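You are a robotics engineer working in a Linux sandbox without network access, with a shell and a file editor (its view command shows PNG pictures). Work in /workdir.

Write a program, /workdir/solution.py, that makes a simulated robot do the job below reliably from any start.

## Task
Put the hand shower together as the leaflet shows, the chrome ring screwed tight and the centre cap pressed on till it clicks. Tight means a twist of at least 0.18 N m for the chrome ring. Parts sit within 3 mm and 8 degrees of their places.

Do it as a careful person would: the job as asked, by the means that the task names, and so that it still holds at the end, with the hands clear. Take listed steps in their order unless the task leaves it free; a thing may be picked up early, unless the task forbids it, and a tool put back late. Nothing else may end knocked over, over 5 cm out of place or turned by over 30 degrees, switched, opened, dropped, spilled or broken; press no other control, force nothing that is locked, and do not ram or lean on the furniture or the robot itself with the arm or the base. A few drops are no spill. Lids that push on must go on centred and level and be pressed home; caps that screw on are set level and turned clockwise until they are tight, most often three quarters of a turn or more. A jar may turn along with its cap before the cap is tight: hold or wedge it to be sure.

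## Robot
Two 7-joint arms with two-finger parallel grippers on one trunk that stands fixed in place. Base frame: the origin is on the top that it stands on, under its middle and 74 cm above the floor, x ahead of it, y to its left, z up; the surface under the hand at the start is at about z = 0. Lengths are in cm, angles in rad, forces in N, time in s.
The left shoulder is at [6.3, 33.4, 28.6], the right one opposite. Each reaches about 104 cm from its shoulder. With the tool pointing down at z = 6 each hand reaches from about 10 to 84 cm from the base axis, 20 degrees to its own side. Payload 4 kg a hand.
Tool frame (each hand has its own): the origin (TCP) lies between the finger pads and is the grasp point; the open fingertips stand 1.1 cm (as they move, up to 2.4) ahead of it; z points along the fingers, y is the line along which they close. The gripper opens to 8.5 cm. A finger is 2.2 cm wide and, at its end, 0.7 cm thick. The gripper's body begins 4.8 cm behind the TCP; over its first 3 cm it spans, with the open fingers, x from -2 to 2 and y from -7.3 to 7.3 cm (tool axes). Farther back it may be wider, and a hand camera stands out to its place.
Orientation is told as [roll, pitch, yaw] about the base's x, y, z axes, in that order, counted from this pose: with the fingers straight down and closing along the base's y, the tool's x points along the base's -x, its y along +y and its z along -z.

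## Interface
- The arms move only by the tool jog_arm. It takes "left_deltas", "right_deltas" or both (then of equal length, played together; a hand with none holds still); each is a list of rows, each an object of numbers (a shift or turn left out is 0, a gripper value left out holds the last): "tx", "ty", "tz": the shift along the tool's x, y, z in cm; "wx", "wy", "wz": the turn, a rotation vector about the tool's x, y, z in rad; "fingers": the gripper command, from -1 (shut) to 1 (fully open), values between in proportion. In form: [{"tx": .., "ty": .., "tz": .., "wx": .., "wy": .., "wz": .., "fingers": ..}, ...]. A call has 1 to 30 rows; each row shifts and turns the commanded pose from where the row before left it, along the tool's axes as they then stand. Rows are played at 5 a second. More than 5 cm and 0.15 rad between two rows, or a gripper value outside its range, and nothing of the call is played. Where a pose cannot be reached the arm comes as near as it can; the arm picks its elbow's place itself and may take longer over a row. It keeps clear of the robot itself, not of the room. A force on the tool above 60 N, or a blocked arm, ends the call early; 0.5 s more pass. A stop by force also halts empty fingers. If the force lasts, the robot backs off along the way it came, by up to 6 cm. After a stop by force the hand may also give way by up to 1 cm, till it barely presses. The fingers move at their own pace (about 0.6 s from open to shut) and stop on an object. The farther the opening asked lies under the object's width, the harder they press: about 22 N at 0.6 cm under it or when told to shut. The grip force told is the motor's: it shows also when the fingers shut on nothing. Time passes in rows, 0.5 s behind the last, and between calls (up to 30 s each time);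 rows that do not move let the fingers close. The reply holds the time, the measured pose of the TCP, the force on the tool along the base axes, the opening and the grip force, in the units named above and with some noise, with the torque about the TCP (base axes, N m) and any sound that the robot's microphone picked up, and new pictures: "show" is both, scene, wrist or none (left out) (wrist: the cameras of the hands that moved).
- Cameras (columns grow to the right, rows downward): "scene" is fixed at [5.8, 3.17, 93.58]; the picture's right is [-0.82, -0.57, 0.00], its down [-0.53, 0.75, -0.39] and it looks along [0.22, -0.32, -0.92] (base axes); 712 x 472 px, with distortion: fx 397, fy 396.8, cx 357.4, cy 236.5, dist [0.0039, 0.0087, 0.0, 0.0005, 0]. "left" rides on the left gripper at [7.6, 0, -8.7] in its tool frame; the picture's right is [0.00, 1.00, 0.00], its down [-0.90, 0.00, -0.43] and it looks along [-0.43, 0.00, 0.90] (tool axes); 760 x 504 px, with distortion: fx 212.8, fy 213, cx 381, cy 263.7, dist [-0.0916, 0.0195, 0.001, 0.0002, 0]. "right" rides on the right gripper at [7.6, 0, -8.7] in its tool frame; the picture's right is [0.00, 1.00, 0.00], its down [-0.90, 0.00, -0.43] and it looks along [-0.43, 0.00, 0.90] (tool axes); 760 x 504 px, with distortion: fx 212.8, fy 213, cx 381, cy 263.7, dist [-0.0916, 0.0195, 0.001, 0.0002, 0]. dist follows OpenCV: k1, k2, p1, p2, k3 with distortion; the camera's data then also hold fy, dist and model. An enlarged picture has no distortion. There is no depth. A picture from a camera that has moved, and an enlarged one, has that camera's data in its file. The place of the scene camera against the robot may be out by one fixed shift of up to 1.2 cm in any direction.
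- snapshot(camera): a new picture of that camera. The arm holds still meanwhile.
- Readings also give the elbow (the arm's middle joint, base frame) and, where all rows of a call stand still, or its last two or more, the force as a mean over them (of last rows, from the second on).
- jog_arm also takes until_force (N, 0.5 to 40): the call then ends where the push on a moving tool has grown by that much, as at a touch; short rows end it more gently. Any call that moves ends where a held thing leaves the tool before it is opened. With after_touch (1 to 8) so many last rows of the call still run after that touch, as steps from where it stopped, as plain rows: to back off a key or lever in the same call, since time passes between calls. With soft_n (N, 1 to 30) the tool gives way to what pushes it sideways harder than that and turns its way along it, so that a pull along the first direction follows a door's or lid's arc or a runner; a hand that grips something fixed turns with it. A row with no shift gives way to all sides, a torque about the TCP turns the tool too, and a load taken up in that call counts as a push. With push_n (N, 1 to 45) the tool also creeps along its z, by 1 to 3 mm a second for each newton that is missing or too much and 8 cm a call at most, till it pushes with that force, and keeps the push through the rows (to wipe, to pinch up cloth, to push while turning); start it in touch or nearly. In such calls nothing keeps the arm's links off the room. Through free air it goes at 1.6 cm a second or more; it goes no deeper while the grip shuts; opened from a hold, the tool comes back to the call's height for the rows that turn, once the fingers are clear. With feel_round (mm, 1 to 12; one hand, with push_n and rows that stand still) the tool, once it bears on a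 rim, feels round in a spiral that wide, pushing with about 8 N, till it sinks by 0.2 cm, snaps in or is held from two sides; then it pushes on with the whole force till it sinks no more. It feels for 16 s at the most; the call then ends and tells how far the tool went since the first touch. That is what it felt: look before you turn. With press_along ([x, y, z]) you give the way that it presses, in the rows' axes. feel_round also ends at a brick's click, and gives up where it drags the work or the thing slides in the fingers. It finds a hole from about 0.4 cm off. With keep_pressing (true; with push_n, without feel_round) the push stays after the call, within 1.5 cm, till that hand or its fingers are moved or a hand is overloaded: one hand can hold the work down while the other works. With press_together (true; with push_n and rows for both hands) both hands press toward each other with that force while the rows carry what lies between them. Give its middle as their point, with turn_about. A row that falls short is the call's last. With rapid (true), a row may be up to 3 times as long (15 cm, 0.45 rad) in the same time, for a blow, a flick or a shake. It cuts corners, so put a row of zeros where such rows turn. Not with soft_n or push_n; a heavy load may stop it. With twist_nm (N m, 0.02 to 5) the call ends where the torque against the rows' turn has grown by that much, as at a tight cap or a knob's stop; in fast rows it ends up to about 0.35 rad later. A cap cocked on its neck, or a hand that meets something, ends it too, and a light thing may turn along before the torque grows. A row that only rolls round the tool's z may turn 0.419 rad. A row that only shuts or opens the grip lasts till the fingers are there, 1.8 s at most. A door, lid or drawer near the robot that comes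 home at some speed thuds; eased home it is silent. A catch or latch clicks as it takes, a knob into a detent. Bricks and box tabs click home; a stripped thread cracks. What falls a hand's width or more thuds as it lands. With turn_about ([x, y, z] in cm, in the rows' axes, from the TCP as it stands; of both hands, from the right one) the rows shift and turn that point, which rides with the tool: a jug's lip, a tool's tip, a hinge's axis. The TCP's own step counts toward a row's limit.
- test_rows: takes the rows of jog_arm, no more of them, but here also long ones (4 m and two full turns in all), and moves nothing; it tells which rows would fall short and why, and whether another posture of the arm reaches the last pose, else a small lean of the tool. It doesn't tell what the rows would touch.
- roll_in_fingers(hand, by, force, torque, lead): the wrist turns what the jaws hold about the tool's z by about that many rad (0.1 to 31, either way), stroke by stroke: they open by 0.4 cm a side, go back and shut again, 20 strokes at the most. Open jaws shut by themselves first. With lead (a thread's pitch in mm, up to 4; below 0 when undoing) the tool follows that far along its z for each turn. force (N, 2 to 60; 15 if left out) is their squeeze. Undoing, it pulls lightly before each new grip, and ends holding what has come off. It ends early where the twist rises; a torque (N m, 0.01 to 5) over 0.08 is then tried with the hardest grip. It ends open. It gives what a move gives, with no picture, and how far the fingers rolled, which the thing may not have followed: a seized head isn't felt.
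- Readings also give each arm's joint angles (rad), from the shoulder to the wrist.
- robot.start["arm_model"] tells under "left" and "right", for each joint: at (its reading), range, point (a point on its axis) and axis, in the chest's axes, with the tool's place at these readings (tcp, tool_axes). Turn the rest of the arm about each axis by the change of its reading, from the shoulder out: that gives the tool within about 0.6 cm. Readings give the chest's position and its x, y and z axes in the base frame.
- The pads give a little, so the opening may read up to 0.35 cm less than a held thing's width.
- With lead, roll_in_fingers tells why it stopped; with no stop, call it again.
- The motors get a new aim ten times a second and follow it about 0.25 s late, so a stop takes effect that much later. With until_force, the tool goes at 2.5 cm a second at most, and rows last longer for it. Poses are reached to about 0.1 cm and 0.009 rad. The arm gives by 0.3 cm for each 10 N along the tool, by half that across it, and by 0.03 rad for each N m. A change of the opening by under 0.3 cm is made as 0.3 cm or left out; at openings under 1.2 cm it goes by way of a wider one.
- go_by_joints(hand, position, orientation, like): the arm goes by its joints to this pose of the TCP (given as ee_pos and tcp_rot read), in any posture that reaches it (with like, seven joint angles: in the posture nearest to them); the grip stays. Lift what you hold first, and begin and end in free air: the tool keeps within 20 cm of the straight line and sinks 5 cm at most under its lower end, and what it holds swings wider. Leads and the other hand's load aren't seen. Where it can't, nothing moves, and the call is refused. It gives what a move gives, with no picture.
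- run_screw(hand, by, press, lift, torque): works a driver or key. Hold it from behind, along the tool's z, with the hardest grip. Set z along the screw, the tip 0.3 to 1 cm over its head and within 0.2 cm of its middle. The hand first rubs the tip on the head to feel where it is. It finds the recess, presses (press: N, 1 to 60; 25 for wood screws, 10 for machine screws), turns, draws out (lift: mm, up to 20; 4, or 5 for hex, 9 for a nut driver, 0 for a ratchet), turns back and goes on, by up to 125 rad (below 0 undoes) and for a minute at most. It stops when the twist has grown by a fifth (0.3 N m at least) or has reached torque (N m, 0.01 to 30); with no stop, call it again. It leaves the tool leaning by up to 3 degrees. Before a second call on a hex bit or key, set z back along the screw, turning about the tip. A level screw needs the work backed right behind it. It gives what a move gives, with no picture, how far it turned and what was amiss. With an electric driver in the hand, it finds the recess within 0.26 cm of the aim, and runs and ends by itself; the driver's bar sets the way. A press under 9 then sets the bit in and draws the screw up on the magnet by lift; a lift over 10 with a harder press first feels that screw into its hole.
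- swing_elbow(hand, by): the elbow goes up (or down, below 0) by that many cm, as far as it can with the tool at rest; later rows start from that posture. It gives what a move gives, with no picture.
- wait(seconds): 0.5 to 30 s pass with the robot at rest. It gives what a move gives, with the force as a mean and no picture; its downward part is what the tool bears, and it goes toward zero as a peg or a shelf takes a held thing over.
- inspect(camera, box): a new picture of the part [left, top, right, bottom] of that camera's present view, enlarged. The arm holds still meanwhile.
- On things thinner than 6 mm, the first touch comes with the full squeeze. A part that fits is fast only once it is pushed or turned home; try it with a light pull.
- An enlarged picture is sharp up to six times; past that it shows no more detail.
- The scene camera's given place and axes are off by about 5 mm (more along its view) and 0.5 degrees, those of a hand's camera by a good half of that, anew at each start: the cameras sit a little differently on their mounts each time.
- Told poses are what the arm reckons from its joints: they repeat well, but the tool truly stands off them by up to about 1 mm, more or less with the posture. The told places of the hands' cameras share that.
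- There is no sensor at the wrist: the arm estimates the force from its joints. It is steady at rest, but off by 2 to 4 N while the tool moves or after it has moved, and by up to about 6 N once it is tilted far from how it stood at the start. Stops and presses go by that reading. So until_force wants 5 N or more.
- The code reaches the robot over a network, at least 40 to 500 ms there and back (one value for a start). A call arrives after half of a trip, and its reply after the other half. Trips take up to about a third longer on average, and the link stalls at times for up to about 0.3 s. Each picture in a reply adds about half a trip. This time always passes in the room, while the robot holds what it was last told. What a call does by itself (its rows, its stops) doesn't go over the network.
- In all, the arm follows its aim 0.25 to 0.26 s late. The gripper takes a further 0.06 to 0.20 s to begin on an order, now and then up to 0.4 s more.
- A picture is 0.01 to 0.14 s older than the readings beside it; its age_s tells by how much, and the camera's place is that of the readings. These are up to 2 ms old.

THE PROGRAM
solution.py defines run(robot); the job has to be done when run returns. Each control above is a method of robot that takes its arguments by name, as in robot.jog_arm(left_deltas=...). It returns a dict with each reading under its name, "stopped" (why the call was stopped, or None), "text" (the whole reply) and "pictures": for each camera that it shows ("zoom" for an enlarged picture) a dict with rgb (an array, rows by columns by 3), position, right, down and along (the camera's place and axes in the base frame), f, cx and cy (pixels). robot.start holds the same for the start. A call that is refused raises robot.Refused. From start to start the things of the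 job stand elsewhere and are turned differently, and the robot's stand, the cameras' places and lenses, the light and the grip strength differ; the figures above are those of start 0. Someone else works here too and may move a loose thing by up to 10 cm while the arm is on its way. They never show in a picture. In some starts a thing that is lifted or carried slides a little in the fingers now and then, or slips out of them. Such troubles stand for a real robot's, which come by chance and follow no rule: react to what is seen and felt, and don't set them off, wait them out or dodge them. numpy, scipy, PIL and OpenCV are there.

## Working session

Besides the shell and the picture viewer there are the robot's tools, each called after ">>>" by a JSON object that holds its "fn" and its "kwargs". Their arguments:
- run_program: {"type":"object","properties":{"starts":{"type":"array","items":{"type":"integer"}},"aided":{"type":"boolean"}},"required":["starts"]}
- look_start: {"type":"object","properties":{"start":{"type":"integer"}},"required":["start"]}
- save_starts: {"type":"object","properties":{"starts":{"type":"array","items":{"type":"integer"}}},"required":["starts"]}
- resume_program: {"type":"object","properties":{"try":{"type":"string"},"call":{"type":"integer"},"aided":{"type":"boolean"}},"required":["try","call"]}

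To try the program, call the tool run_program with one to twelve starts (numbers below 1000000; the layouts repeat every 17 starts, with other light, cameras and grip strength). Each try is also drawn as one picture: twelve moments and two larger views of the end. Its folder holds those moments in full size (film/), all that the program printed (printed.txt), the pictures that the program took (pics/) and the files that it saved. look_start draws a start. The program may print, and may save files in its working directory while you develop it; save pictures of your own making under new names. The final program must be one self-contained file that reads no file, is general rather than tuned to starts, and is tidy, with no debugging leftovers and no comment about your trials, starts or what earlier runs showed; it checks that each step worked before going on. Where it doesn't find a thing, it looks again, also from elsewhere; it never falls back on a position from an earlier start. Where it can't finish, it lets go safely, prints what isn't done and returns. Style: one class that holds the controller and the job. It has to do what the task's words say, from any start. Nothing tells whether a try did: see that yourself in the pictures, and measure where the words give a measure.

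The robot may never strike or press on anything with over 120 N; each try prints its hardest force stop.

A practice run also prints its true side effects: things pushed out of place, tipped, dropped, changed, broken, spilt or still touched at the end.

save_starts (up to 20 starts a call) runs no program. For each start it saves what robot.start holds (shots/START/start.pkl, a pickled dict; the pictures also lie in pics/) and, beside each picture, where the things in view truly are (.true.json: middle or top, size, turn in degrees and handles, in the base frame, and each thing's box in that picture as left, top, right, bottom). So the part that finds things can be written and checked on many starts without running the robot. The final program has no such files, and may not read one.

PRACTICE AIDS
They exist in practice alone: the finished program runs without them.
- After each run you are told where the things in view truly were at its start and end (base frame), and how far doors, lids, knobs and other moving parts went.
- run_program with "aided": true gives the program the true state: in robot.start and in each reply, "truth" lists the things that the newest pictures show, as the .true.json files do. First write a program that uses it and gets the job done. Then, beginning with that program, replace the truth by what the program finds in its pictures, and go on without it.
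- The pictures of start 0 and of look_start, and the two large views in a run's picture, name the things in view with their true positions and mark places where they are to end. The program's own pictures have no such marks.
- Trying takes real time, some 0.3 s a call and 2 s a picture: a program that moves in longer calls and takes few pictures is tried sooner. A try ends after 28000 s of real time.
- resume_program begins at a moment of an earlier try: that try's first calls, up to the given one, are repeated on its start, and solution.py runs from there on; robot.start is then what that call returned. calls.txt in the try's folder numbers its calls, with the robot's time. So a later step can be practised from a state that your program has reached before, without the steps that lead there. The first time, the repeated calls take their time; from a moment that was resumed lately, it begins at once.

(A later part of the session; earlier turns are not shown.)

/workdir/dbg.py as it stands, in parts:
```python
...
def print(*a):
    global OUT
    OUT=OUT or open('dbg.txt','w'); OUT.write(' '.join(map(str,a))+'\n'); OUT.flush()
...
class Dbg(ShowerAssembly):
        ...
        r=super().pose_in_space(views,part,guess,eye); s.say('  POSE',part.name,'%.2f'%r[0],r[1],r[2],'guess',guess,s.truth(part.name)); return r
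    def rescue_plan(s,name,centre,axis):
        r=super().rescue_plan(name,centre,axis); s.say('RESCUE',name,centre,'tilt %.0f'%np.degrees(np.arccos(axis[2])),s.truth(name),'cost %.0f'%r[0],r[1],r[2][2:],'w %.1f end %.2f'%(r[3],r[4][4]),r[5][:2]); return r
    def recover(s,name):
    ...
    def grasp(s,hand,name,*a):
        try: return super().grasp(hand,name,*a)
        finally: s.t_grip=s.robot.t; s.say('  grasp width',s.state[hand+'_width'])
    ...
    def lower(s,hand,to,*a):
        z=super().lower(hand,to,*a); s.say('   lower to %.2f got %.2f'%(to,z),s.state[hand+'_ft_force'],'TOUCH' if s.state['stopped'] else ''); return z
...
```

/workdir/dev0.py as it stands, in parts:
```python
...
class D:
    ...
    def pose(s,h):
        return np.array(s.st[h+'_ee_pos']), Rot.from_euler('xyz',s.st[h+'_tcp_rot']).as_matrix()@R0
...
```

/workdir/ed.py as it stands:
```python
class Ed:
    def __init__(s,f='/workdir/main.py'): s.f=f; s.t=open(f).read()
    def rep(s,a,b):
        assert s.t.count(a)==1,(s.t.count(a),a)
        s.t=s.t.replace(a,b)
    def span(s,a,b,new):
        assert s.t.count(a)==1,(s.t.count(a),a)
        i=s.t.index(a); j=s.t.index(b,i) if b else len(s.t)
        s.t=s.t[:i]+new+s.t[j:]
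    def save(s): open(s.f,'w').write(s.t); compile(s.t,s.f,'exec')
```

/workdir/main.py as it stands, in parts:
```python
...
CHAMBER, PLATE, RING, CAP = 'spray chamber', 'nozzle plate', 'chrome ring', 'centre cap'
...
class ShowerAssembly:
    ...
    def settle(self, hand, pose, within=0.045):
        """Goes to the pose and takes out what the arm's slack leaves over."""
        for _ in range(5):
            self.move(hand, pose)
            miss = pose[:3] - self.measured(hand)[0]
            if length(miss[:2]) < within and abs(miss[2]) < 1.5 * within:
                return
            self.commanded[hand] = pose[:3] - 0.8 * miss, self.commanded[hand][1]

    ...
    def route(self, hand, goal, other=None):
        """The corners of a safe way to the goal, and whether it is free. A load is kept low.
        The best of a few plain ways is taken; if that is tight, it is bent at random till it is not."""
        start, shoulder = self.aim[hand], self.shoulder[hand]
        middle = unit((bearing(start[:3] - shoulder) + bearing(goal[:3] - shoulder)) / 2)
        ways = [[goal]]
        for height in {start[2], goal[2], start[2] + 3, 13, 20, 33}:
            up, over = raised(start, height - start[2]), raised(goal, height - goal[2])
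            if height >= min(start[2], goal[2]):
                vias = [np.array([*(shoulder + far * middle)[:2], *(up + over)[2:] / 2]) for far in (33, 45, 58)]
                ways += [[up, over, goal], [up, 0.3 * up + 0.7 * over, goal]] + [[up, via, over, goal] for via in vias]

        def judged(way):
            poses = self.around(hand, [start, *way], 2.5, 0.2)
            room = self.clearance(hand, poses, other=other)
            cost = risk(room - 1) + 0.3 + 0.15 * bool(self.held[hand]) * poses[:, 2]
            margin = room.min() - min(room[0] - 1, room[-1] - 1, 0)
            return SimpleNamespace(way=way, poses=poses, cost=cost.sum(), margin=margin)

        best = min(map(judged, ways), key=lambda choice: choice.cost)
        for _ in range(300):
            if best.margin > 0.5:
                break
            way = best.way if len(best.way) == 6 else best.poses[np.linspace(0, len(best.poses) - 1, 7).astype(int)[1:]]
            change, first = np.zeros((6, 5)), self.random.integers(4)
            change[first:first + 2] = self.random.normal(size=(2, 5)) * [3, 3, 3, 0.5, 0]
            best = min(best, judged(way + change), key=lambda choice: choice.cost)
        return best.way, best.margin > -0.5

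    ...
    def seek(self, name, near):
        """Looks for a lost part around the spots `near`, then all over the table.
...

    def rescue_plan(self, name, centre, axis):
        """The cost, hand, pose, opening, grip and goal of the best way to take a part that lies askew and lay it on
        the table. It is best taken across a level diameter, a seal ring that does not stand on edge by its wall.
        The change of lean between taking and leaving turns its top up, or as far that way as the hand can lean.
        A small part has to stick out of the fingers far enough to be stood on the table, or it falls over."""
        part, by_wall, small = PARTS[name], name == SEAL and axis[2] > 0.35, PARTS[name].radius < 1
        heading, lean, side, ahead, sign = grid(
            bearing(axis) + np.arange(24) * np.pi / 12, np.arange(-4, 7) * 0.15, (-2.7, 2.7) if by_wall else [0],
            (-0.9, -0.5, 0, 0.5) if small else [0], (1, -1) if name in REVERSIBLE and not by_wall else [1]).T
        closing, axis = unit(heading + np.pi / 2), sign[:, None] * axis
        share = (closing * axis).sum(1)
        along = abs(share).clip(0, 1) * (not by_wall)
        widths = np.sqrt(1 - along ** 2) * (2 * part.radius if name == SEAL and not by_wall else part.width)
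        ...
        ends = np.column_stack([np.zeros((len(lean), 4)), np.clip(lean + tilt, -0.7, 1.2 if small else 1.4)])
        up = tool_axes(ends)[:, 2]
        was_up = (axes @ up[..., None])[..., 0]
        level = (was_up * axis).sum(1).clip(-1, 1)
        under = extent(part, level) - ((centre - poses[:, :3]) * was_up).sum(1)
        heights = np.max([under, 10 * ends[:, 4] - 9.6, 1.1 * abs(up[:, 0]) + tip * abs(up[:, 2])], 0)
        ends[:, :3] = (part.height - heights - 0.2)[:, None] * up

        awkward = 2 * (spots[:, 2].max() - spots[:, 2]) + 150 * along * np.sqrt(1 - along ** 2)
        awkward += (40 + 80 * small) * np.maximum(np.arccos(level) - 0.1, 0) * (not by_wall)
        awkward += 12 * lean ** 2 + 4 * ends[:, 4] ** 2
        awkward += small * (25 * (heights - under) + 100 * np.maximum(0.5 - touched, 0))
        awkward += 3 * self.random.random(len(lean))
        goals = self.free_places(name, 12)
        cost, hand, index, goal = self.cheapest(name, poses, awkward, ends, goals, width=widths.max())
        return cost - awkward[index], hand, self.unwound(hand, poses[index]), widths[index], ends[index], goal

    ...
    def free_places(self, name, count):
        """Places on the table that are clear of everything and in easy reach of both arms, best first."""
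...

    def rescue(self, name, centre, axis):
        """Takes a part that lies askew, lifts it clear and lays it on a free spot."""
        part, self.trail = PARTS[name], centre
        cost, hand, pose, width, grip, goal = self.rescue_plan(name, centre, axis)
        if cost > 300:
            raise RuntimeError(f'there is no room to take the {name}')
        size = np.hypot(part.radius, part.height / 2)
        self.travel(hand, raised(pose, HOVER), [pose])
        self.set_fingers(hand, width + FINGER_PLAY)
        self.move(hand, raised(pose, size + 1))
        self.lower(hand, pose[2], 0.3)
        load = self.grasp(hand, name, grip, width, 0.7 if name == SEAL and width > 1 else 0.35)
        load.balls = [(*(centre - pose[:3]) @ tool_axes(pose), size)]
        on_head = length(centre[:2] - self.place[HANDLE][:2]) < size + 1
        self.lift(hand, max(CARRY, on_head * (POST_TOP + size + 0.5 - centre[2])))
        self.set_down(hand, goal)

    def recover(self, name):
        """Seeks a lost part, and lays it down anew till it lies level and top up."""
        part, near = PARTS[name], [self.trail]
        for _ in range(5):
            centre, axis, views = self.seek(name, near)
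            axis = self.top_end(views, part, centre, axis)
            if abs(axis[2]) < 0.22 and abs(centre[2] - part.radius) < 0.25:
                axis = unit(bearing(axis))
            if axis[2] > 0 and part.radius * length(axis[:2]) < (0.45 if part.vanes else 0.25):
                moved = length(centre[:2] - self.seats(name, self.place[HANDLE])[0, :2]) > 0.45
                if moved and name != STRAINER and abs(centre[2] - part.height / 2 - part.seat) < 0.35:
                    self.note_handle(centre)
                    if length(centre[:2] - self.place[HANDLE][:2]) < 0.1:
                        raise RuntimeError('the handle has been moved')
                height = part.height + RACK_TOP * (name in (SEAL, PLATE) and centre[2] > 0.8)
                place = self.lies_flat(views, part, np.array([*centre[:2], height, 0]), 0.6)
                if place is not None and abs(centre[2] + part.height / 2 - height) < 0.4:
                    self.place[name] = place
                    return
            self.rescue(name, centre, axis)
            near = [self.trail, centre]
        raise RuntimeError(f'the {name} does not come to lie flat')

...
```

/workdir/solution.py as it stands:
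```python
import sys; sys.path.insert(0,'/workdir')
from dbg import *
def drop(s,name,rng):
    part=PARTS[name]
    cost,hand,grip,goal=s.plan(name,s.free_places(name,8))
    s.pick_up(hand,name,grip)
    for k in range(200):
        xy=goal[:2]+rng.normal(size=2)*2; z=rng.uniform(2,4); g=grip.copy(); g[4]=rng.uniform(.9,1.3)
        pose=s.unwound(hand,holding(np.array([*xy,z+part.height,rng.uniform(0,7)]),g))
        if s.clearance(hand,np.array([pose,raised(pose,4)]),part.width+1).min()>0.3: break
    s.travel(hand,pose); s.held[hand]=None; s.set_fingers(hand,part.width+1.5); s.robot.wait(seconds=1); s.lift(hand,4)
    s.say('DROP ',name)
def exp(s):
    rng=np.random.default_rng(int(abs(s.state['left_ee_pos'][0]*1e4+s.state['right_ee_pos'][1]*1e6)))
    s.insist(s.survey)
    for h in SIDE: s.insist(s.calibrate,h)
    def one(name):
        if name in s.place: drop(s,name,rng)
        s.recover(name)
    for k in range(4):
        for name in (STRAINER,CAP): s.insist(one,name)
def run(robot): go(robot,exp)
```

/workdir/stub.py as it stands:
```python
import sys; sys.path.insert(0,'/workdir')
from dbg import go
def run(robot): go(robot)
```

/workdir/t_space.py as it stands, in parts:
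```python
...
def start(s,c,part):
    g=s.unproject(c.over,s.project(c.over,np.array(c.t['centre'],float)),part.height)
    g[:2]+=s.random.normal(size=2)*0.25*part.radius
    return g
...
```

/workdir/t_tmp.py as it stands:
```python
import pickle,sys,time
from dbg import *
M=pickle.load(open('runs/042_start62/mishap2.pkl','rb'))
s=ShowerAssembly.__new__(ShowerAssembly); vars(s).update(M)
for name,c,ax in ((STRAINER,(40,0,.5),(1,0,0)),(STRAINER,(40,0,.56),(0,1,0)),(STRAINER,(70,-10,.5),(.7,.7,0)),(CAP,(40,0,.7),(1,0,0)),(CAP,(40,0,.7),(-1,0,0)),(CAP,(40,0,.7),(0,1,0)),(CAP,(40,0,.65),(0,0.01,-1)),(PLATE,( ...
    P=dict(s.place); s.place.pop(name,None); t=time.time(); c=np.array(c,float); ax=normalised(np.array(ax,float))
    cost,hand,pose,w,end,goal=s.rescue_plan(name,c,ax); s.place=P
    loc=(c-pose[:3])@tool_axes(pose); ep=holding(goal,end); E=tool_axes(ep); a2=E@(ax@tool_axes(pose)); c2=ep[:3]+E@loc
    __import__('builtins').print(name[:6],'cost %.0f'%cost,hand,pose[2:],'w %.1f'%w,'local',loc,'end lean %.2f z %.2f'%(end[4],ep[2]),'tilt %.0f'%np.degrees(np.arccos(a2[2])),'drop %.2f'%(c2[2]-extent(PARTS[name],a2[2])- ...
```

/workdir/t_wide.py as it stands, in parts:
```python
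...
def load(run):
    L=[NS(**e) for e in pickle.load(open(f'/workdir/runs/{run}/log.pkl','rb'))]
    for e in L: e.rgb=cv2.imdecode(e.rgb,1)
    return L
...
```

```bash
cd /workdir && grep -n -B8 -A3 "85 N" runs/045_start103/dbg.txt | sed 's/  */ /g' | cut -c1-330 | tail -16; echo; grep -A6 RESCUE runs/045_start107/dbg.txt | grep "RESCUE\|lower\|grasp\|STOPPED" | sed 's/  */ /g; s/centre//' | cut -c1-150 | head -40; grep "POSE centre" runs/045_start107/dbg.txt | sed 's/  */ /g' | cut -c1-150 | head -20
```

```text
260-[488 t827] take right centre cap [0. 0. 1.68 1.05 0. ]
261-[491 t835] straighten right 8.4 -> 0.5 q3 0.53 -> 0.00 dt 2.9 calls 2 [0. 0. 0.]
262-[493 t836] sight centre cap [0.96] [32.23 12.99 1.2 0. ] moved 0.03 err [ 0.13 -0.01 0. 0. ] tilt 0
263-[496 t840] lower to 2.98 got 2.94 [0.0, 0.7, -0.2] 
264-[499 t843] grasp width 1.61
265-[499 t843] took [0.01 0. 1.65 1.05 0. ] 1.61 [32.23 12.99 2.88 1.05 0. ] [0.6, 0.7, -0.5]
266-[502 t849] straighten right 8.0 -> 6.5 q3 0.47 -> 0.39 dt 1.2 calls 1 [-0.01 0. -0.01]
267-[504 t854] straighten right 8.6 -> 6.1 q3 0.66 -> 0.48 dt 1.6 calls 1 [-0.03 -0.05 -0.08]
268: [505] STOPPED stopped in row 12 (right hand): the force on the tool passed its limit at 85 N (the readings are from after the stop); the commanded pose is now the measured one
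269:PRINT Mishap: the right hand did not get where it was sent (stopped in row 12 (right hand): the force on the tool passed its limit at 85 N (the readings are from after the stop); the commanded pose is now the measured one). glide:233 < cross:410 < travel:399 < insist:1437
270-[506 t858] free_hands {'centre cap': ([35.6, 14.2, 3.6], 13, 170.0)}
271-[509 t861] set_down right [32. 12. 1.2 0. ]
272-[510 t862] straighten right 7.1 -> 3.6 q3 0.52 -> 0.29 dt 1.6 calls 1 [0. 0. 0.]

[145 t191] RESCUE  cap [38.9 -6.39 0.74] tilt 90 true [38.9, -6.4, 0.8] tilt 86 foot -0.4 cost 42 right [ 2.95 -0.23 -0.45] w 1.6 end 1.12 [48. 8.]
[149 t202] lower to 2.95 got 4.32 [1.1, -0.4, -0.9] TOUCH
[150 t203] grasp width 0.96
PRINT Mishap: the fingers missed the  cap. grasp:1114 < rescue:1183 < recover:1208 < insist:1437
[172 t243] RESCUE  cap [38.89 -6.42 0.76] tilt 90 true [38.9, -6.4, 0.8] tilt 86 foot -0.4 cost 64 right [2.66 2.96 0.9 ] w 1.6 end -0.67 [40. 0.]
[176 t255] lower to 2.66 got 3.95 [0.6, -1.4, -1.9] TOUCH
[177 t256] grasp width 0.96
PRINT Mishap: the fingers missed the  cap. grasp:1114 < rescue:1183 < recover:1208 < insist:1437
[193 t276] RESCUE  cap [38.94 -6.36 0.7 ] tilt 90 true [38.9, -6.4, 0.8] tilt 86 foot -0.4 cost 38 right [ 2.91 -0.22 -0.45] w 1.6 end 1.12 [48. 8.]
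[200 t294] lower to 2.91 got 2.85 [0.8, -1.2, -1.3] 
[201 t295] grasp width 0.99
PRINT Mishap: the fingers missed the  cap. grasp:1114 < rescue:1183 < recover:1208 < insist:1437
[216 t312] RESCUE  cap [38.16 -6.65 0.78] tilt 90 true [38.1, -6.7, 0.8] tilt 86 foot -0.4 cost 47 right [ 2.89 0.22 -0.15] w 1.6 end 1.20 [48. 8.]
[225 t332] lower to 2.89 got 2.84 [1.3, -0.3, 0.1] 
[226 t333] grasp width 1.58
[342 t567] RESCUE  cap [41.29 9.99 0.74] tilt 90 true [41.3, 9.9, 0.8] tilt 86 foot -0.1 cost 24 right [2.81 0.11 0.75] w 1.6 end -0.70 [36. 0.]
[347 t583] lower to 2.81 got 3.31 [1.5, -1.7, -1.5] TOUCH
[348 t584] grasp width 0.96
PRINT Mishap: the fingers missed the  cap. grasp:1114 < rescue:1183 < recover:1208 < insist:1437
[382 t662] RESCUE  cap [56.91 14.15 0.78] tilt 90 true [56.9, 14.1, 0.8] tilt 90 foot -0.2 cost 85 left [2.68 1.2 0.9 ] w 1.6 end -0.67 [48. 12.]
[387 t676] lower to 2.68 got 2.66 [1.0, 2.2, -1.9] 
[388 t677] grasp width 0.92
PRINT Mishap: the fingers missed the  cap. grasp:1114 < rescue:1183 < recover:1208 < insist:1437
[403 t694] RESCUE  cap [56.98 14.29 0.8 ] tilt 90 true [56.9, 14.1, 0.8] tilt 90 foot -0.2 cost 46 left [2.7 0.98 0.9 ] w 1.8 end -0.67 [48. 12.]
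[408 t708] lower to 2.70 got 2.69 [0.4, 2.0, -1.3] 
[409 t708] grasp width 1.25
PRINT Mishap: the fingers missed the  cap. grasp:1114 < rescue:1183 < recover:1208 < insist:1437
[424 t726] RESCUE  cap [56.97 14.22 0.85] tilt 90 true [56.9, 14.1, 0.8] tilt 90 foot -0.2 cost 41 left [2.74 0.96 0.9 ] w 1.8 end -0.67 [48. 12.]
[430 t743] lower to 2.74 got 2.73 [1.8, 2.4, -0.8] 
[431 t744] grasp width 1.25
PRINT Mishap: the fingers missed the  cap. grasp:1114 < rescue:1183 < recover:1208 < insist:1437
[446 t761] RESCUE  cap [56.98 14.23 0.8 ] tilt 90 true [56.9, 14.1, 0.8] tilt 90 foot -0.2 cost 44 left [2.7 0.97 0.9 ] w 1.8 end -0.67 [48. 12.]
[452 t776] lower to 2.70 got 2.71 [1.8, 0.6, -0.8] 
[453 t778] grasp width 1.29
PRINT Mishap: the fingers missed the  cap. grasp:1114 < rescue:1183 < recover:1208 < insist:1437
[468 t796] RESCUE  cap [56.97 14.22 0.8 ] tilt 90 true [56.9, 14.1, 0.8] tilt 90 foot -0.2 cost 43 left [2.69 0.97 0.9 ] w 1.8 end -0.67 [48. 12.]
[474 t813] lower to 2.69 got 2.70 [0.6, 2.1, 0.6] 
[475 t814] grasp width 1.29
PRINT Mishap: the fingers missed the  cap. grasp:1114 < rescue:1183 < recover:1208 < insist:1437
[491 t833] RESCUE  cap [56.96 14.25 0.75] tilt 90 true [56.9, 14.1, 0.8] tilt 90 foot -0.2 cost 44 left [2.65 0.98 0.9 ] w 1.8 end -0.67 [48. 12.]
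[145 t191] POSE centre cap 0.89 [38.9 -6.39 0.74] [ 0.97 -0.23 0.09] guess [38.94 -5.98 1.2 ] true [38.9, -6.4, 0.8] tilt 86 foot -0.4
[164 t219] POSE centre cap 0.62 [29.08 -4.13 0.77] [0.29 0.3 0.91] guess [29.39 -3.9 1.2 ] true [38.9, -6.4, 0.8] tilt 86 foot -0.4
[164 t219] POSE centre cap 0.62 [29.05 -4.15 0.75] [0.29 0.31 0.91] guess [29.39 -3.9 1.2 ] true [38.9, -6.4, 0.8] tilt 86 foot -0.4
[164 t219] POSE centre cap 0.62 [29.06 -4.15 0.78] [0.28 0.31 0.91] guess [29.39 -3.9 1.2 ] true [38.9, -6.4, 0.8] tilt 86 foot -0.4
[172 t243] POSE centre cap 1.02 [38.89 -6.42 0.76] [ 0.98 -0.18 0.07] guess [39.01 -6.15 1.2 ] true [38.9, -6.4, 0.8] tilt 86 foot -0.4
[193 t276] POSE centre cap 0.97 [38.94 -6.36 0.7 ] [ 0.97 -0.22 0.12] guess [38.8 -6.02 1.2 ] true [38.9, -6.4, 0.8] tilt 86 foot -0.4
[216 t312] POSE centre cap 0.88 [38.16 -6.65 0.78] [0.97 0.22 0.08] guess [38.09 -6.46 1.2 ] true [38.1, -6.7, 0.8] tilt 86 foot -0.4
[252 t377] POSE centre cap 0.65 [29.43 -3.91 0.63] [-0.39 -0.14 0.91] guess [29.43 -3.87 1.2 ] true [47.3, 9.3, 0.6] tilt 0 foot 0.0
[252 t377] POSE centre cap 0.65 [29.46 -3.91 0.65] [-0.38 -0.16 0.91] guess [29.43 -3.87 1.2 ] true [47.3, 9.3, 0.6] tilt 0 foot 0.0
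[252 t377] POSE centre cap 0.65 [29.44 -3.91 0.62] [-0.37 -0.16 0.91] guess [29.43 -3.87 1.2 ] true [47.3, 9.3, 0.6] tilt 0 foot 0.0
[259 t400] POSE centre cap 0.45 [ 33.39 -11.97 1.56] [0.97 0.25 0.03] guess [ 34.68 -11.87 1.2 ] true [47.3, 9.3, 0.6] tilt 0 foot 0.0
[259 t400] POSE centre cap 0.45 [ 33.39 -11.99 1.54] [0.97 0.24 0.02] guess [ 34.68 -11.87 1.2 ] true [47.3, 9.3, 0.6] tilt 0 foot 0.0
[259 t400] POSE centre cap 0.45 [ 33.39 -11.96 1.51] [0.97 0.25 0.03] guess [ 34.68 -11.87 1.2 ] true [47.3, 9.3, 0.6] tilt 0 foot 0.0
[271 t434] POSE centre cap 1.07 [47.39 9.39 0.7 ] [0.02 0. 1. ] guess [47.3 9.38 1.2 ] true [47.3, 9.3, 0.6] tilt 0 foot 0.0
[325 t514] POSE centre cap 0.49 [ 33.57 -10.16 1.57] [ 0.94 -0.26 0.2 ] guess [ 34.66 -11.68 1.2 ] true [41.3, 9.9, 0.8] tilt 86 foot -0.1
[325 t514] POSE centre cap 0.48 [ 33.57 -10.19 1.55] [ 0.94 -0.27 0.2 ] guess [ 34.66 -11.68 1.2 ] true [41.3, 9.9, 0.8] tilt 86 foot -0.1
[325 t514] POSE centre cap 0.47 [ 33.59 -10.14 1.5 ] [ 0.95 -0.26 0.2 ] guess [ 34.66 -11.68 1.2 ] true [41.3, 9.9, 0.8] tilt 86 foot -0.1
[332 t537] POSE centre cap 0.61 [29.18 -4.04 0.65] [0.31 0.3 0.9 ] guess [29.54 -3.68 1.2 ] true [41.3, 9.9, 0.8] tilt 86 foot -0.1
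[332 t537] POSE centre cap 0.61 [29.23 -4.02 0.63] [0.33 0.29 0.9 ] guess [29.54 -3.68 1.2 ] true [41.3, 9.9, 0.8] tilt 86 foot -0.1
[332 t537] POSE centre cap 0.61 [29.17 -4.03 0.71] [0.33 0.29 0.9 ] guess [29.54 -3.68 1.2 ] true [41.3, 9.9, 0.8] tilt 86 foot -0.1
```

```bash
cd /workdir && python - <<'E'
import pickle,numpy as np
np.set_printoptions(precision=2,suppress=True,linewidth=200)
from dbg import *
import builtins
E=pickle.load(open('runs/045_start103/elb.pkl','rb'))
for h,n,aim,el,m,q,w,p in E:
    if 499<=n<=509: builtins.print(h,n,aim,'meas',p,'el',el,'model',m,q)
M=pickle.load(open('runs/045_start103/mishap1.pkl','rb')); builtins.print(M['stuck'],M['aim'],M['wall'],M['leaflet'])
E
ls runs/045_start103/film; sed -n 500,508p runs/045_start103/calls.txt
```

```text
right 499 [32.23 12.99  2.88  1.05  0.  ] meas [32.2  13.    2.85] el [22.3  -6.11 56.61] model [21.57 -5.72 56.63] [ 1.04  0.84 -0.01  1.54  0.    0.77  0.  ]
right 500 [32.23 12.99  5.38  1.05  0.  ] meas [32.2  13.02  5.42] el [21.71 -7.2  57.9 ] model [20.97 -6.77 57.93] [ 1.04  0.8  -0.01  1.52  0.    0.82 -0.  ]
right 501 [32.6  16.21  4.67 -0.24  0.17] meas [32.59 16.17  4.64] el [11.18 -0.59 55.  ] model [18.38 -3.84 56.34] [ 1.43  0.89  0.47  1.47 -0.26  0.83 -1.2 ]
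right 503 [32.96 18.72  5.03 -1.36  0.33] meas [32.92 18.68  4.94] el [12.69  5.31 44.6 ] model [20.18  1.99 47.23] [ 1.42  1.17  0.66  0.89 -0.38  1.47 -2.31]
right 505 [32.49  4.13 -1.22 -1.13  0.64] meas [33.51  7.4   2.73] el [ 8.2   4.3  47.98] model [18.14  2.34 48.  ] [ 1.53  1.08  0.56  1.33 -0.02  1.18 -2.26]
right 506 [35.02 14.62  5.49 -0.96  0.53] meas [35.06 15.1   5.49] el [10.7   4.41 47.4 ] model [17.67  2.01 48.86] [ 1.46  1.1   0.51  1.07 -0.01  1.31 -2.1 ]
left 507 [41.01 47.8  22.    0.4   0.  ] meas [41.04 47.78 22.02] el [16.51 36.82 69.09] model [16.29 37.35 69.19] [-0.3   0.27  0.13  1.84 -0.04  1.03  0.05]
right 508 [35.06 15.1   8.49 -0.96  0.53] meas [35.01 15.11  8.48] el [10.61  3.81 48.49] model [17.41  1.44 49.96] [ 1.46  1.07  0.52  1.04  0.01  1.37 -2.09]
right 509 [35.01 15.11 12.48 -0.96  0.53] meas [35.01 15.13 12.56] el [10.41  2.69 50.4 ] model [17.05  0.42 51.71] [ 1.46  1.02  0.52  1.01  0.02  1.45 -2.07]
{'left': [], 'right': [array([33.51,  7.4 ,  2.73, -1.13,  0.64])]} {'left': array([41.01, 47.8 , 22.  ,  0.4 ,  0.  ]), 'right': array([35.06, 15.1 ,  5.49, -0.96,  0.53])} [83.  0.] (array([ 58.3, -13.8,   0. ]), np.float64(1.8041124150158794e-15))
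00_0s.png
01_38s.png
02_74s.png
03_100s.png
04_145s.png
05_207s.png
06_291s.png
07_418s.png
08_583s.png
09_687s.png
10_809s.png
11_916s.png
500 844.1 s jog_arm
501 847.5 s jog_arm
502 848.7 s swing_elbow
503 852.4 s jog_arm
504 854.0 s swing_elbow
505 856.9 s jog_arm
506 858.1 s jog_arm
507 858.9 s jog_arm
508 859.9 s jog_arm
```

```bash
cd /workdir && python - <<'E'
from ed import Ed
e=Ed()
e.rep("""            best = min(best, judged(way + change), key=lambda choice: choice.cost)
""","""            change[:, 2] = np.maximum(change[:, 2], min(start[2], goal[2]) - np.array(way)[:, 2])
            best = min(best, judged(way + change), key=lambda choice: choice.cost)
""")
e.span("        awkward = 2 * (spots[:, 2].max() - spots[:, 2])","        goals = self.free_places(name, 12)","""        awkward = 2 * (spots[:, 2].max() - spots[:, 2]) + 150 * along * np.sqrt(1 - along ** 2)
        awkward += 12 * lean ** 2 + 4 * ends[:, 4] ** 2 + 1000 * small * (touched < 0.4) + 5 * self.random.random(len(lean))
        askew = (40 + 80 * small) * np.maximum(np.arccos(level) - 0.1, 0) * (not by_wall) + 25 * small * (heights - under)
        awkward += np.minimum(askew - askew[awkward < 100].min(), resolve)
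""")
e.rep("def rescue_plan(self, name, centre, axis):","def rescue_plan(self, name, centre, axis, resolve):")
e.rep("""        The change of lean between taking and leaving turns its top up, or as far that way as the hand can lean.
""","""        The change of lean between taking and leaving turns its top up, or as far that way as the hand can lean,
        unless that costs more than `resolve` for want of room.
""")
e.rep("def rescue(self, name, centre, axis):","def rescue(self, name, centre, axis, resolve):")
e.rep("self.rescue_plan(name, centre, axis)\n","self.rescue_plan(name, centre, axis, resolve)\n")
e.rep("""        self.lower(hand, pose[2], 0.3)
        load = self.grasp(hand, name, grip, width""","""        if self.lower(hand, pose[2], 0.3) > pose[2] + 0.4:
            self.stuck[hand].append(pose)
        load = self.grasp(hand, name, grip, width""")
e.rep("""        for _ in range(5):
            centre, axis, views = self.seek(name, near)""","""        for resolve in (30, 45, 60, 60, 60):
            centre, axis, views = self.seek(name, near)""")
e.rep("self.rescue(name, centre, axis)\n","self.rescue(name, centre, axis, resolve)\n")
e.save()
e=Ed('/workdir/dbg.py')
e.rep("""rescue_plan(s,name,centre,axis):
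        r=super().rescue_plan(name,centre,axis)""","""rescue_plan(s,name,centre,axis,*a):
        r=super().rescue_plan(name,centre,axis,*a)""")
e.save()
e=Ed('/workdir/t_tmp.py'); e.rep("s.rescue_plan(name,c,ax)","s.rescue_plan(name,c,ax,30)"); e.rep("'runs/042_start62/mishap2.pkl'","'runs/045_start107/mishap1.pkl'")
e.rep("for name,c,ax in (","for name,c,ax in ((CAP,(38.9,-6.39,.74),(.97,-.23,0)),(CAP,(41.29,9.99,.74),(1,.1,0)),(CAP,(56.91,14.15,.78),(.7,.7,0)),")
e.save()
E
python t_tmp.py
```

```text
centre cost 2 right [ 2.72 -1.8   0.  ] w 1.2 local [0.5  0.   1.98] end lean 0.00 z 2.97 tilt 90 drop -0.00 0.5s
centre cost 24 right [ 2.85  0.1  -0.15] w 1.6 local [-0.9  -0.    2.27] end lean 1.20 z 2.62 tilt 13 drop -0.00 0.4s
centre cost 4 right [2.76 2.36 0.  ] w 1.2 local [-0.9   0.    1.98] end lean 0.00 z 2.97 tilt 90 drop -0.00 0.5s
inlet  cost 3 right [2.44 3.14 0.9 ] w 1.0 local [-0.5  -0.    2.48] end lean -0.67 z 2.83 tilt 0 drop 0.17 0.5s
inlet  cost 1 right [ 2.78  1.57 -0.45] w 1.0 local [0.   0.   2.46] end lean 1.12 z 2.27 tilt 0 drop 0.18 0.6s
inlet  cost 4 right [2.6  0.79 0.75] w 1.0 local [-0.5 -0.   2.4] end lean -0.70 z 2.81 tilt 173 drop 0.22 0.5s
centre cost 3 right [2.6  3.14 0.9 ] w 1.6 local [-0.5   0.    2.43] end lean -0.67 z 2.82 tilt 0 drop 0.43 0.5s
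centre cost 2 right [ 2.81  3.14 -0.15] w 1.6 local [-0.9   0.    2.27] end lean 1.20 z 2.62 tilt 13 drop -0.00 0.5s
centre cost 1 right [ 2.76 -1.57  0.75] w 1.6 local [-0.5   0.    2.35] end lean -0.70 z 2.80 tilt 7 drop 0.44 0.5s
centre cost 2 right [ 2.82  1.31 -0.6 ] w 1.6 local [0.5  0.   2.28] end lean 1.20 z 2.60 tilt 76 drop 1.13 0.4s
nozzle cost 2 right [ 2.45  1.83 -0.6 ] w 4.7 local [0.7  0.   2.18] end lean 1.40 z 4.60 tilt 65 drop 2.46 0.3s
spray  cost 2 right [ 2.55  1.83 -0.6 ] w 4.8 local [0.7  0.   1.83] end lean 1.40 z 4.60 tilt 65 drop 2.34 0.3s
chrome cost 2 right [ 3.58  0.79 -0.6 ] w 5.8 local [ 0.7  -0.    1.62] end lean 1.40 z 4.60 tilt 65 drop 1.42 0.3s
chrome cost 1 right [ 4.62  1.57 -0.6 ] w 5.8 local [ 0.7  -0.    1.63] end lean 0.97 z 2.39 tilt 0 drop -0.00 0.4s
divert cost 1 right [ 4.31  1.57 -0.6 ] w 4.8 local [ 0.7  -0.    1.83] end lean 0.97 z 2.33 tilt 0 drop 1.17 0.4s
pulse  cost 1 right [ 3.53  1.57 -0.3 ] w 2.9 local [0.53 0.   2.06] end lean 1.27 z 3.31 tilt 0 drop 2.56 0.4s
seal r cost 1 right [ 4.64  1.57 -0.6 ] w 5.8 local [ 0.7  -0.    1.63] end lean 0.97 z 2.22 tilt 0 drop 1.57 0.4s
seal r cost 0 right [ 5.76 -0.26  0.  ] w 0.5 local [ 0.46 -1.97  3.76] end lean 0.00 z 6.07 tilt 45 drop 0.00 0.4s
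```

```bash
cd /workdir && cp stub.py solution.py && cp main.py main_v9.py
```

```text
(no output)
```

>>> {"fn": "run_program", "kwargs": {"starts": [63,112,113,114,115,116,117,118,119,120,121,122], "aided": true}}

```text
start 63: the program ran to its end; ended at 821 s after 418 calls; force stops 0; side effects: none; picture: runs/046_start63/film.png
truly, at the start (base frame, cm): shower handle middle [37.5, 4.0, 3.4], turned -40.0 degrees; seal ring middle [80.7, -10.9, 1.3], turned 180.0 degrees; inlet strainer middle [72.8, -16.9, 0.8], turned -24.0 degrees; diverter disc middle [75.4, 14.6, 0.5], turned 22.0 degrees; pulse wheel middle [53.6, 14.2, 0.5], turned 20.0 degrees; spray chamber middle [54.7, -3.5, 0.7], turned 165.0 degrees; nozzle plate middle [73.0, -11.0, 1.4], turned 180.0 degrees; chrome ring middle [51.0, -11.6, 1.8], turned 70.0 degrees; centre cap middle [30.3, -11.8, 0.6], turned -174.0 degrees; leaflet middle [62.3, -30.9, 13.3], turned 178.0 degrees
truly, at the end (base frame, cm): shower handle middle [37.9, 3.1, 3.4], turned -44.0 degrees; seal ring middle [32.1, 8.8, 2.2], turned -103.0 degrees; diverter disc middle [32.1, 8.7, 3.5], turned -44.0 degrees; pulse wheel middle [32.1, 8.7, 4.5], turned -3.0 degrees; spray chamber middle [32.1, 8.7, 4.7], turned 138.0 degrees; nozzle plate middle [32.1, 8.7, 5.5], turned 131.0 degrees; chrome ring middle [32.1, 8.7, 4.2], turned 62.0 degrees; centre cap middle [32.1, 8.7, 6.5], turned -171.0 degrees; leaflet middle [62.3, -30.9, 13.3], turned 178.0 degrees

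start 112: the program ran to its end; ended at 767 s after 548 calls; force stops 0; side effects: none; picture: runs/046_start112/film.png
truly, at the start (base frame, cm): shower handle middle [27.8, -27.2, 3.4], turned 158.0 degrees; seal ring middle [17.7, 19.0, 1.3], turned -47.0 degrees; inlet strainer middle [8.4, 3.0, 0.8], turned 144.0 degrees; diverter disc middle [19.6, 2.7, 0.5], turned 115.0 degrees; pulse wheel middle [44.1, -2.0, 0.5], turned -90.0 degrees; spray chamber middle [31.8, -6.7, 0.7], turned 10.0 degrees; nozzle plate middle [23.3, 13.4, 1.4], turned -45.0 degrees; chrome ring middle [55.8, -16.7, 1.8], turned 27.0 degrees; centre cap middle [50.7, -31.1, 0.6], turned 29.0 degrees; leaflet middle [56.0, 15.5, 13.3], turned -47.0 degrees
truly, at the end (base frame, cm): shower handle middle [28.8, -27.6, 3.4], turned 154.0 degrees; seal ring middle [36.0, -31.1, 2.2], turned -163.0 degrees; diverter disc middle [36.0, -31.1, 3.5], turned 154.0 degrees; pulse wheel middle [36.0, -31.2, 4.5], turned -59.0 degrees; spray chamber middle [36.0, -31.1, 4.7], turned -28.0 degrees; nozzle plate middle [36.0, -31.1, 5.5], turned -29.0 degrees; chrome ring middle [36.0, -31.1, 4.2], turned 52.0 degrees; centre cap middle [36.0, -31.1, 6.5], turned -41.0 degrees; leaflet middle [56.0, 15.5, 13.3], turned -47.0 degrees

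start 113: the program ran to its end; ended at 727 s after 446 calls; force stops 0; side effects: none; picture: runs/046_start113/film.png
truly, at the start (base frame, cm): shower handle middle [31.2, -25.2, 3.4], turned 6.0 degrees; seal ring middle [36.7, 10.5, 1.3], turned -92.0 degrees; inlet strainer middle [18.4, -5.3, 0.8], turned 170.0 degrees; diverter disc middle [19.7, 13.9, 0.5], turned 23.0 degrees; pulse wheel middle [12.1, -7.0, 0.5], turned -104.0 degrees; spray chamber middle [14.9, -15.2, 0.7], turned -154.0 degrees; nozzle plate middle [36.0, 3.0, 1.4], turned -90.0 degrees; chrome ring middle [30.3, -49.7, 1.8], turned -150.0 degrees; centre cap middle [23.5, -32.9, 0.6], turned -22.0 degrees; leaflet middle [56.1, -15.8, 13.3], turned -88.0 degrees
truly, at the end (base frame, cm): shower handle middle [31.8, -18.8, 3.4], turned -61.0 degrees; seal ring middle [28.0, -11.8, 2.2], turned -124.0 degrees; inlet strainer middle [27.3, -10.6, 3.1], turned 133.0 degrees; diverter disc middle [27.9, -11.8, 3.5], turned -61.0 degrees; pulse wheel middle [27.9, -11.8, 4.5], turned -107.0 degrees; spray chamber middle [27.9, -11.8, 4.7], turned -64.0 degrees; nozzle plate middle [27.9, -11.8, 5.5], turned -64.0 degrees; chrome ring middle [28.0, -11.8, 4.2], turned -148.0 degrees; centre cap middle [28.0, -11.8, 6.5], turned -23.0 degrees; leaflet middle [56.1, -15.8, 13.3], turned -88.0 degrees

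start 114: the program ran to its end; ended at 671 s after 411 calls; force stops 0; side effects: none; picture: runs/046_start114/film.png
truly, at the start (base frame, cm): shower handle middle [37.5, 4.0, 3.4], turned -40.0 degrees; seal ring middle [80.7, -10.9, 1.3], turned 180.0 degrees; inlet strainer middle [72.8, -16.9, 0.8], turned -24.0 degrees; diverter disc middle [75.4, 14.6, 0.5], turned 22.0 degrees; pulse wheel middle [53.6, 14.2, 0.5], turned 20.0 degrees; spray chamber middle [54.7, -3.5, 0.7], turned 165.0 degrees; nozzle plate middle [73.0, -11.0, 1.4], turned 180.0 degrees; chrome ring middle [51.0, -11.6, 1.8], turned 70.0 degrees; centre cap middle [30.3, -11.8, 0.6], turned -174.0 degrees; leaflet middle [62.3, -30.9, 13.3], turned 178.0 degrees
truly, at the end (base frame, cm): shower handle middle [38.4, 5.2, 3.4], turned -34.0 degrees; seal ring middle [31.7, 9.8, 2.2], turned -171.0 degrees; inlet strainer middle [30.6, 10.5, 3.1], turned 22.0 degrees; diverter disc middle [31.7, 9.8, 3.5], turned -28.0 degrees; pulse wheel middle [31.7, 9.8, 4.5], turned 9.0 degrees; spray chamber middle [31.7, 9.8, 4.7], turned 150.0 degrees; nozzle plate middle [31.7, 9.8, 5.5], turned 150.0 degrees; chrome ring middle [31.7, 9.8, 4.2], turned 68.0 degrees; centre cap middle [31.7, 9.8, 6.5], turned 167.0 degrees; leaflet middle [62.3, -30.9, 13.3], turned 178.0 degrees

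start 115: the program ran to its end; ended at 776 s after 524 calls; force stops 0; side effects: none; picture: runs/046_start115/film.png
truly, at the start (base frame, cm): shower handle middle [32.7, 10.8, 3.4], turned -117.0 degrees; seal ring middle [79.7, -10.9, 1.3], turned 180.0 degrees; inlet strainer middle [57.5, -0.5, 0.8], turned 127.0 degrees; diverter disc middle [72.4, 9.5, 0.5], turned -131.0 degrees; pulse wheel middle [81.6, -0.3, 0.5], turned -172.0 degrees; spray chamber middle [56.5, -11.4, 0.7], turned -104.0 degrees; nozzle plate middle [73.0, -11.0, 1.4], turned 180.0 degrees; chrome ring middle [48.8, 5.2, 1.8], turned 110.0 degrees; centre cap middle [21.0, -2.1, 0.6], turned 99.0 degrees; leaflet middle [66.8, -31.0, 13.3], turned -165.0 degrees
truly, at the end (base frame, cm): shower handle middle [33.6, 11.0, 3.4], turned -108.0 degrees; seal ring middle [36.0, 18.7, 2.2], turned 136.0 degrees; inlet strainer middle [36.4, 20.0, 3.1], turned 175.0 degrees; diverter disc middle [36.1, 18.6, 3.5], turned -102.0 degrees; pulse wheel middle [36.1, 18.7, 4.5], turned 117.0 degrees; spray chamber middle [36.0, 18.6, 4.7], turned -110.0 degrees; nozzle plate middle [36.1, 18.6, 5.5], turned -113.0 degrees; chrome ring middle [36.0, 18.6, 4.2], turned 106.0 degrees; centre cap middle [36.0, 18.6, 6.5], turned 97.0 degrees

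start 116: the program ran to its end; ended at 658 s after 427 calls; force stops 0; side effects: none; picture: runs/046_start116/film.png
truly, at the start (base frame, cm): shower handle middle [36.7, -12.5, 3.4], turned -53.0 degrees; seal ring middle [21.1, 14.7, 1.3], turned -45.0 degrees; inlet strainer middle [33.3, -20.4, 0.8], turned -1.0 degrees; diverter disc middle [32.0, 6.3, 0.5], turned -85.0 degrees; pulse wheel middle [18.1, -18.6, 0.5], turned 174.0 degrees; spray chamber middle [52.9, -13.2, 0.7], turned -137.0 degrees; nozzle plate middle [26.9, 10.2, 1.4], turned -42.0 degrees; chrome ring middle [41.1, 2.0, 1.8], turned 20.0 degrees; centre cap middle [51.9, -27.2, 0.6], turned 164.0 degrees; leaflet middle [52.1, 17.0, 13.3], turned -51.0 degrees
truly, at the end (base frame, cm): shower handle middle [37.0, -12.6, 3.4], turned -53.0 degrees; seal ring middle [32.1, -6.2, 2.2], turned -52.0 degrees; inlet strainer middle [31.3, -5.1, 3.1], turned 86.0 degrees; diverter disc middle [32.2, -6.2, 3.5], turned -54.0 degrees; pulse wheel middle [32.1, -6.2, 4.5], turned 161.0 degrees; spray chamber middle [32.2, -6.2, 4.7], turned 125.0 degrees; nozzle plate middle [32.2, -6.2, 5.5], turned -55.0 degrees; chrome ring middle [32.1, -6.2, 4.2], turned 5.0 degrees; centre cap middle [32.1, -6.2, 6.5], turned 175.0 degrees; leaflet middle [52.1, 17.0, 13.3], turned -51.0 degrees

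start 117: the program ran to its end; ended at 1611 s after 915 calls; force stops 4, the hardest at 84 N; side effects: none; picture: runs/046_start117/film.png
truly, at the start (base frame, cm): shower handle middle [50.7, 10.0, 3.4], turned -79.0 degrees; seal ring middle [19.0, 11.0, 1.3], turned 0.0 degrees; inlet strainer middle [43.1, 11.0, 0.8], turned -29.0 degrees; diverter disc middle [37.2, 11.0, 0.5], turned 117.0 degrees; pulse wheel middle [29.1, -7.9, 0.5], turned -144.0 degrees; spray chamber middle [60.6, 9.9, 0.7], turned -33.0 degrees; nozzle plate middle [27.0, 11.0, 1.4], turned 0.0 degrees; chrome ring middle [69.7, 12.9, 1.8], turned -46.0 degrees; centre cap middle [80.1, -11.4, 0.6], turned 46.0 degrees; leaflet middle [43.7, 33.3, 13.3], turned 0.0 degrees
truly, at the end (base frame, cm): shower handle middle [38.5, 2.9, 3.4], turned -13.0 degrees; seal ring middle [30.7, 4.7, 2.2], turned -28.0 degrees; inlet strainer middle [31.3, 30.7, 0.5], turned 95.0 degrees; diverter disc middle [37.7, 11.0, 0.5], turned 110.0 degrees; pulse wheel middle [29.1, -7.9, 0.5], turned -144.0 degrees; spray chamber middle [63.6, 1.3, 0.7], turned -53.0 degrees; nozzle plate middle [27.0, 11.0, 1.4], turned 0.0 degrees; chrome ring middle [106.0, 45.8, 1.8], turned -93.0 degrees; centre cap middle [80.1, -11.4, 0.6], turned 46.0 degrees
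Giving up: too many mishaps in one step. Not done: inlet strainer, diverter disc, pulse wheel, spray chamber,

start 118: the program ran to its end; ended at 640 s after 438 calls; force stops 0; side effects: none; picture: runs/046_start118/film.png
truly, at the start (base frame, cm): shower handle middle [16.3, -30.7, 3.4], turned 89.0 degrees; seal ring middle [31.0, 1.0, 1.3], turned -90.0 degrees; inlet strainer middle [24.1, -29.0, 0.8], turned -119.0 degrees; diverter disc middle [12.2, -12.6, 0.5], turned -130.0 degrees; pulse wheel middle [42.9, -1.7, 0.5], turned 5.0 degrees; spray chamber middle [32.9, -21.4, 0.7], turned -163.0 degrees; nozzle plate middle [29.9, -7.0, 1.4], turned -95.0 degrees; chrome ring middle [23.5, -51.0, 1.8], turned -32.0 degrees; centre cap middle [27.0, -24.9, 0.6], turned -13.0 degrees; leaflet middle [52.5, -28.8, 13.3], turned -99.0 degrees
truly, at the end (base frame, cm): shower handle middle [43.1, 8.0, 3.4], turned -31.0 degrees; seal ring middle [36.2, 12.1, 2.2], turned -90.0 degrees; inlet strainer middle [35.0, 12.7, 3.1], turned -27.0 degrees; pulse wheel middle [36.2, 12.0, 4.5], turned 20.0 degrees; spray chamber middle [36.2, 12.1, 4.7], turned 150.0 degrees; nozzle plate middle [36.1, 12.0, 5.5], turned -27.0 degrees; chrome ring middle [36.1, 12.0, 4.2], turned -38.0 degrees; centre cap middle [36.1, 12.0, 6.5], turned -13.0 degrees; leaflet middle [52.5, -28.8, 13.3], turned -99.0 degrees

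start 119: the program ran to its end; ended at 677 s after 439 calls; force stops 0; side effects: none; picture: runs/046_start119/film.png
truly, at the start (base frame, cm): shower handle middle [20.5, -18.8, 3.4], turned 132.0 degrees; seal ring middle [36.0, 6.0, 1.3], turned -90.0 degrees; inlet strainer middle [44.1, -16.5, 0.8], turned -159.0 degrees; diverter disc middle [21.2, 8.5, 0.5], turned -74.0 degrees; pulse wheel middle [27.8, 5.0, 0.5], turned -76.0 degrees; spray chamber middle [37.0, -26.3, 0.7], turned -40.0 degrees; nozzle plate middle [36.3, -1.9, 1.4], turned -87.0 degrees; chrome ring middle [35.7, -36.3, 1.8], turned -53.0 degrees; centre cap middle [30.9, -53.4, 0.6], turned 124.0 degrees; leaflet middle [58.9, -31.5, 13.3], turned -88.0 degrees
truly, at the end (base frame, cm): shower handle middle [25.0, -12.2, 3.4], turned 147.0 degrees; seal ring middle [31.7, -16.7, 2.2], turned -100.0 degrees; inlet strainer middle [32.8, -17.4, 3.1], turned 133.0 degrees; diverter disc middle [31.7, -16.7, 3.5], turned 147.0 degrees; pulse wheel middle [31.7, -16.7, 4.5], turned -77.0 degrees; spray chamber middle [31.7, -16.7, 4.7], turned -31.0 degrees; nozzle plate middle [31.7, -16.7, 5.5], turned -31.0 degrees; chrome ring middle [31.7, -16.7, 4.2], turned -57.0 degrees; centre cap middle [31.7, -16.7, 6.5], turned 122.0 degrees; leaflet middle [58.9, -31.5, 13.3], turned -88.0 degrees

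start 120: the program ran to its end; ended at 919 s after 595 calls; force stops 0; side effects: none; picture: runs/046_start120/film.png
truly, at the start (base frame, cm): shower handle middle [44.1, -10.8, 3.4], turned -165.0 degrees; seal ring middle [46.0, 16.0, 1.3], turned -90.0 degrees; inlet strainer middle [55.3, 9.0, 0.8], turned -61.0 degrees; diverter disc middle [26.3, 23.2, 0.5], turned -17.0 degrees; pulse wheel middle [37.8, -1.3, 0.5], turned 162.0 degrees; spray chamber middle [27.7, -25.8, 0.7], turned 46.0 degrees; nozzle plate middle [45.5, 8.4, 1.4], turned -90.0 degrees; chrome ring middle [44.0, -34.0, 1.8], turned -101.0 degrees; centre cap middle [22.1, -7.9, 0.6], turned -167.0 degrees; leaflet middle [67.7, -13.7, 13.3], turned -90.0 degrees
truly, at the end (base frame, cm): shower handle middle [44.4, -11.1, 3.4], turned -167.0 degrees; seal ring middle [52.3, -9.3, 2.2], turned -93.0 degrees; diverter disc middle [52.2, -9.3, 3.5], turned -167.0 degrees; pulse wheel middle [52.2, -9.2, 4.5], turned -168.0 degrees; spray chamber middle [52.2, -9.3, 4.7], turned 13.0 degrees; nozzle plate middle [52.2, -9.2, 5.5], turned 13.0 degrees; chrome ring middle [52.2, -9.2, 4.2], turned -76.0 degrees; centre cap middle [52.2, -9.2, 6.5], turned -167.0 degrees; leaflet middle [67.7, -13.7, 13.3], turned -90.0 degrees

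start 121: the program ran to its end; ended at 614 s after 467 calls; force stops 0; side effects: none; picture: runs/046_start121/film.png
truly, at the start (base frame, cm): shower handle middle [56.1, 15.1, 3.4], turned 100.0 degrees; seal ring middle [76.0, -6.0, 1.3], turned 180.0 degrees; inlet strainer middle [76.1, -13.4, 0.8], turned -19.0 degrees; diverter disc middle [71.5, 15.2, 0.5], turned -107.0 degrees; pulse wheel middle [58.6, -8.4, 0.5], turned 63.0 degrees; spray chamber middle [39.3, 2.5, 0.7], turned 44.0 degrees; nozzle plate middle [68.0, -6.0, 1.4], turned 180.0 degrees; chrome ring middle [19.8, -1.1, 1.8], turned 28.0 degrees; centre cap middle [36.3, 13.5, 0.6], turned -78.0 degrees; leaflet middle [50.1, -27.0, 13.3], turned -170.0 degrees
truly, at the end (base frame, cm): shower handle middle [56.5, 15.1, 3.4], turned 96.0 degrees; seal ring middle [57.4, 7.1, 2.2], turned 155.0 degrees; inlet strainer middle [57.5, 5.8, 3.1], turned 2.0 degrees; diverter disc middle [57.3, 7.1, 3.5], turned 97.0 degrees; pulse wheel middle [57.3, 7.1, 4.5], turned 52.0 degrees; spray chamber middle [57.3, 7.1, 4.7], turned 98.0 degrees; nozzle plate middle [57.3, 7.1, 5.5], turned 98.0 degrees; chrome ring middle [57.3, 7.1, 4.2], turned 10.0 degrees; centre cap middle [57.3, 7.1, 6.5], turned -87.0 degrees; leaflet middle [50.1, -27.0, 13.3], turned -170.0 degrees

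start 122: the program ran to its end; ended at 806 s after 547 calls; force stops 0; side effects: none; picture: runs/046_start122/film.png
truly, at the start (base frame, cm): shower handle middle [18.8, -14.8, 3.4], turned 86.0 degrees; seal ring middle [21.2, 15.6, 1.3], turned -45.0 degrees; inlet strainer middle [37.0, 7.3, 0.8], turned -176.0 degrees; diverter disc middle [9.5, 20.7, 0.5], turned -116.0 degrees; pulse wheel middle [34.2, 26.4, 0.5], turned -62.0 degrees; spray chamber middle [46.4, -17.3, 0.7], turned 147.0 degrees; nozzle plate middle [26.9, 9.9, 1.4], turned -45.0 degrees; chrome ring middle [60.0, -28.6, 1.8], turned 90.0 degrees; centre cap middle [39.9, -20.0, 0.6], turned 173.0 degrees; leaflet middle [59.4, 10.5, 13.3], turned -46.0 degrees
truly, at the end (base frame, cm): shower handle middle [21.0, -3.6, 3.4], turned 149.0 degrees; seal ring middle [27.9, -7.7, 2.2], turned -55.0 degrees; inlet strainer middle [29.1, -8.4, 3.1], turned 94.0 degrees; diverter disc middle [27.9, -7.7, 3.5], turned 154.0 degrees; pulse wheel middle [27.9, -7.7, 4.5], turned -77.0 degrees; spray chamber middle [27.9, -7.8, 4.7], turned 156.0 degrees; nozzle plate middle [27.9, -7.8, 5.5], turned -29.0 degrees; chrome ring middle [27.9, -7.7, 4.2], turned 104.0 degrees; centre cap middle [27.9, -7.7, 6.5], turned 172.0 degrees; leaflet middle [59.4, 10.5, 13.3], turned -46.0 degrees
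```

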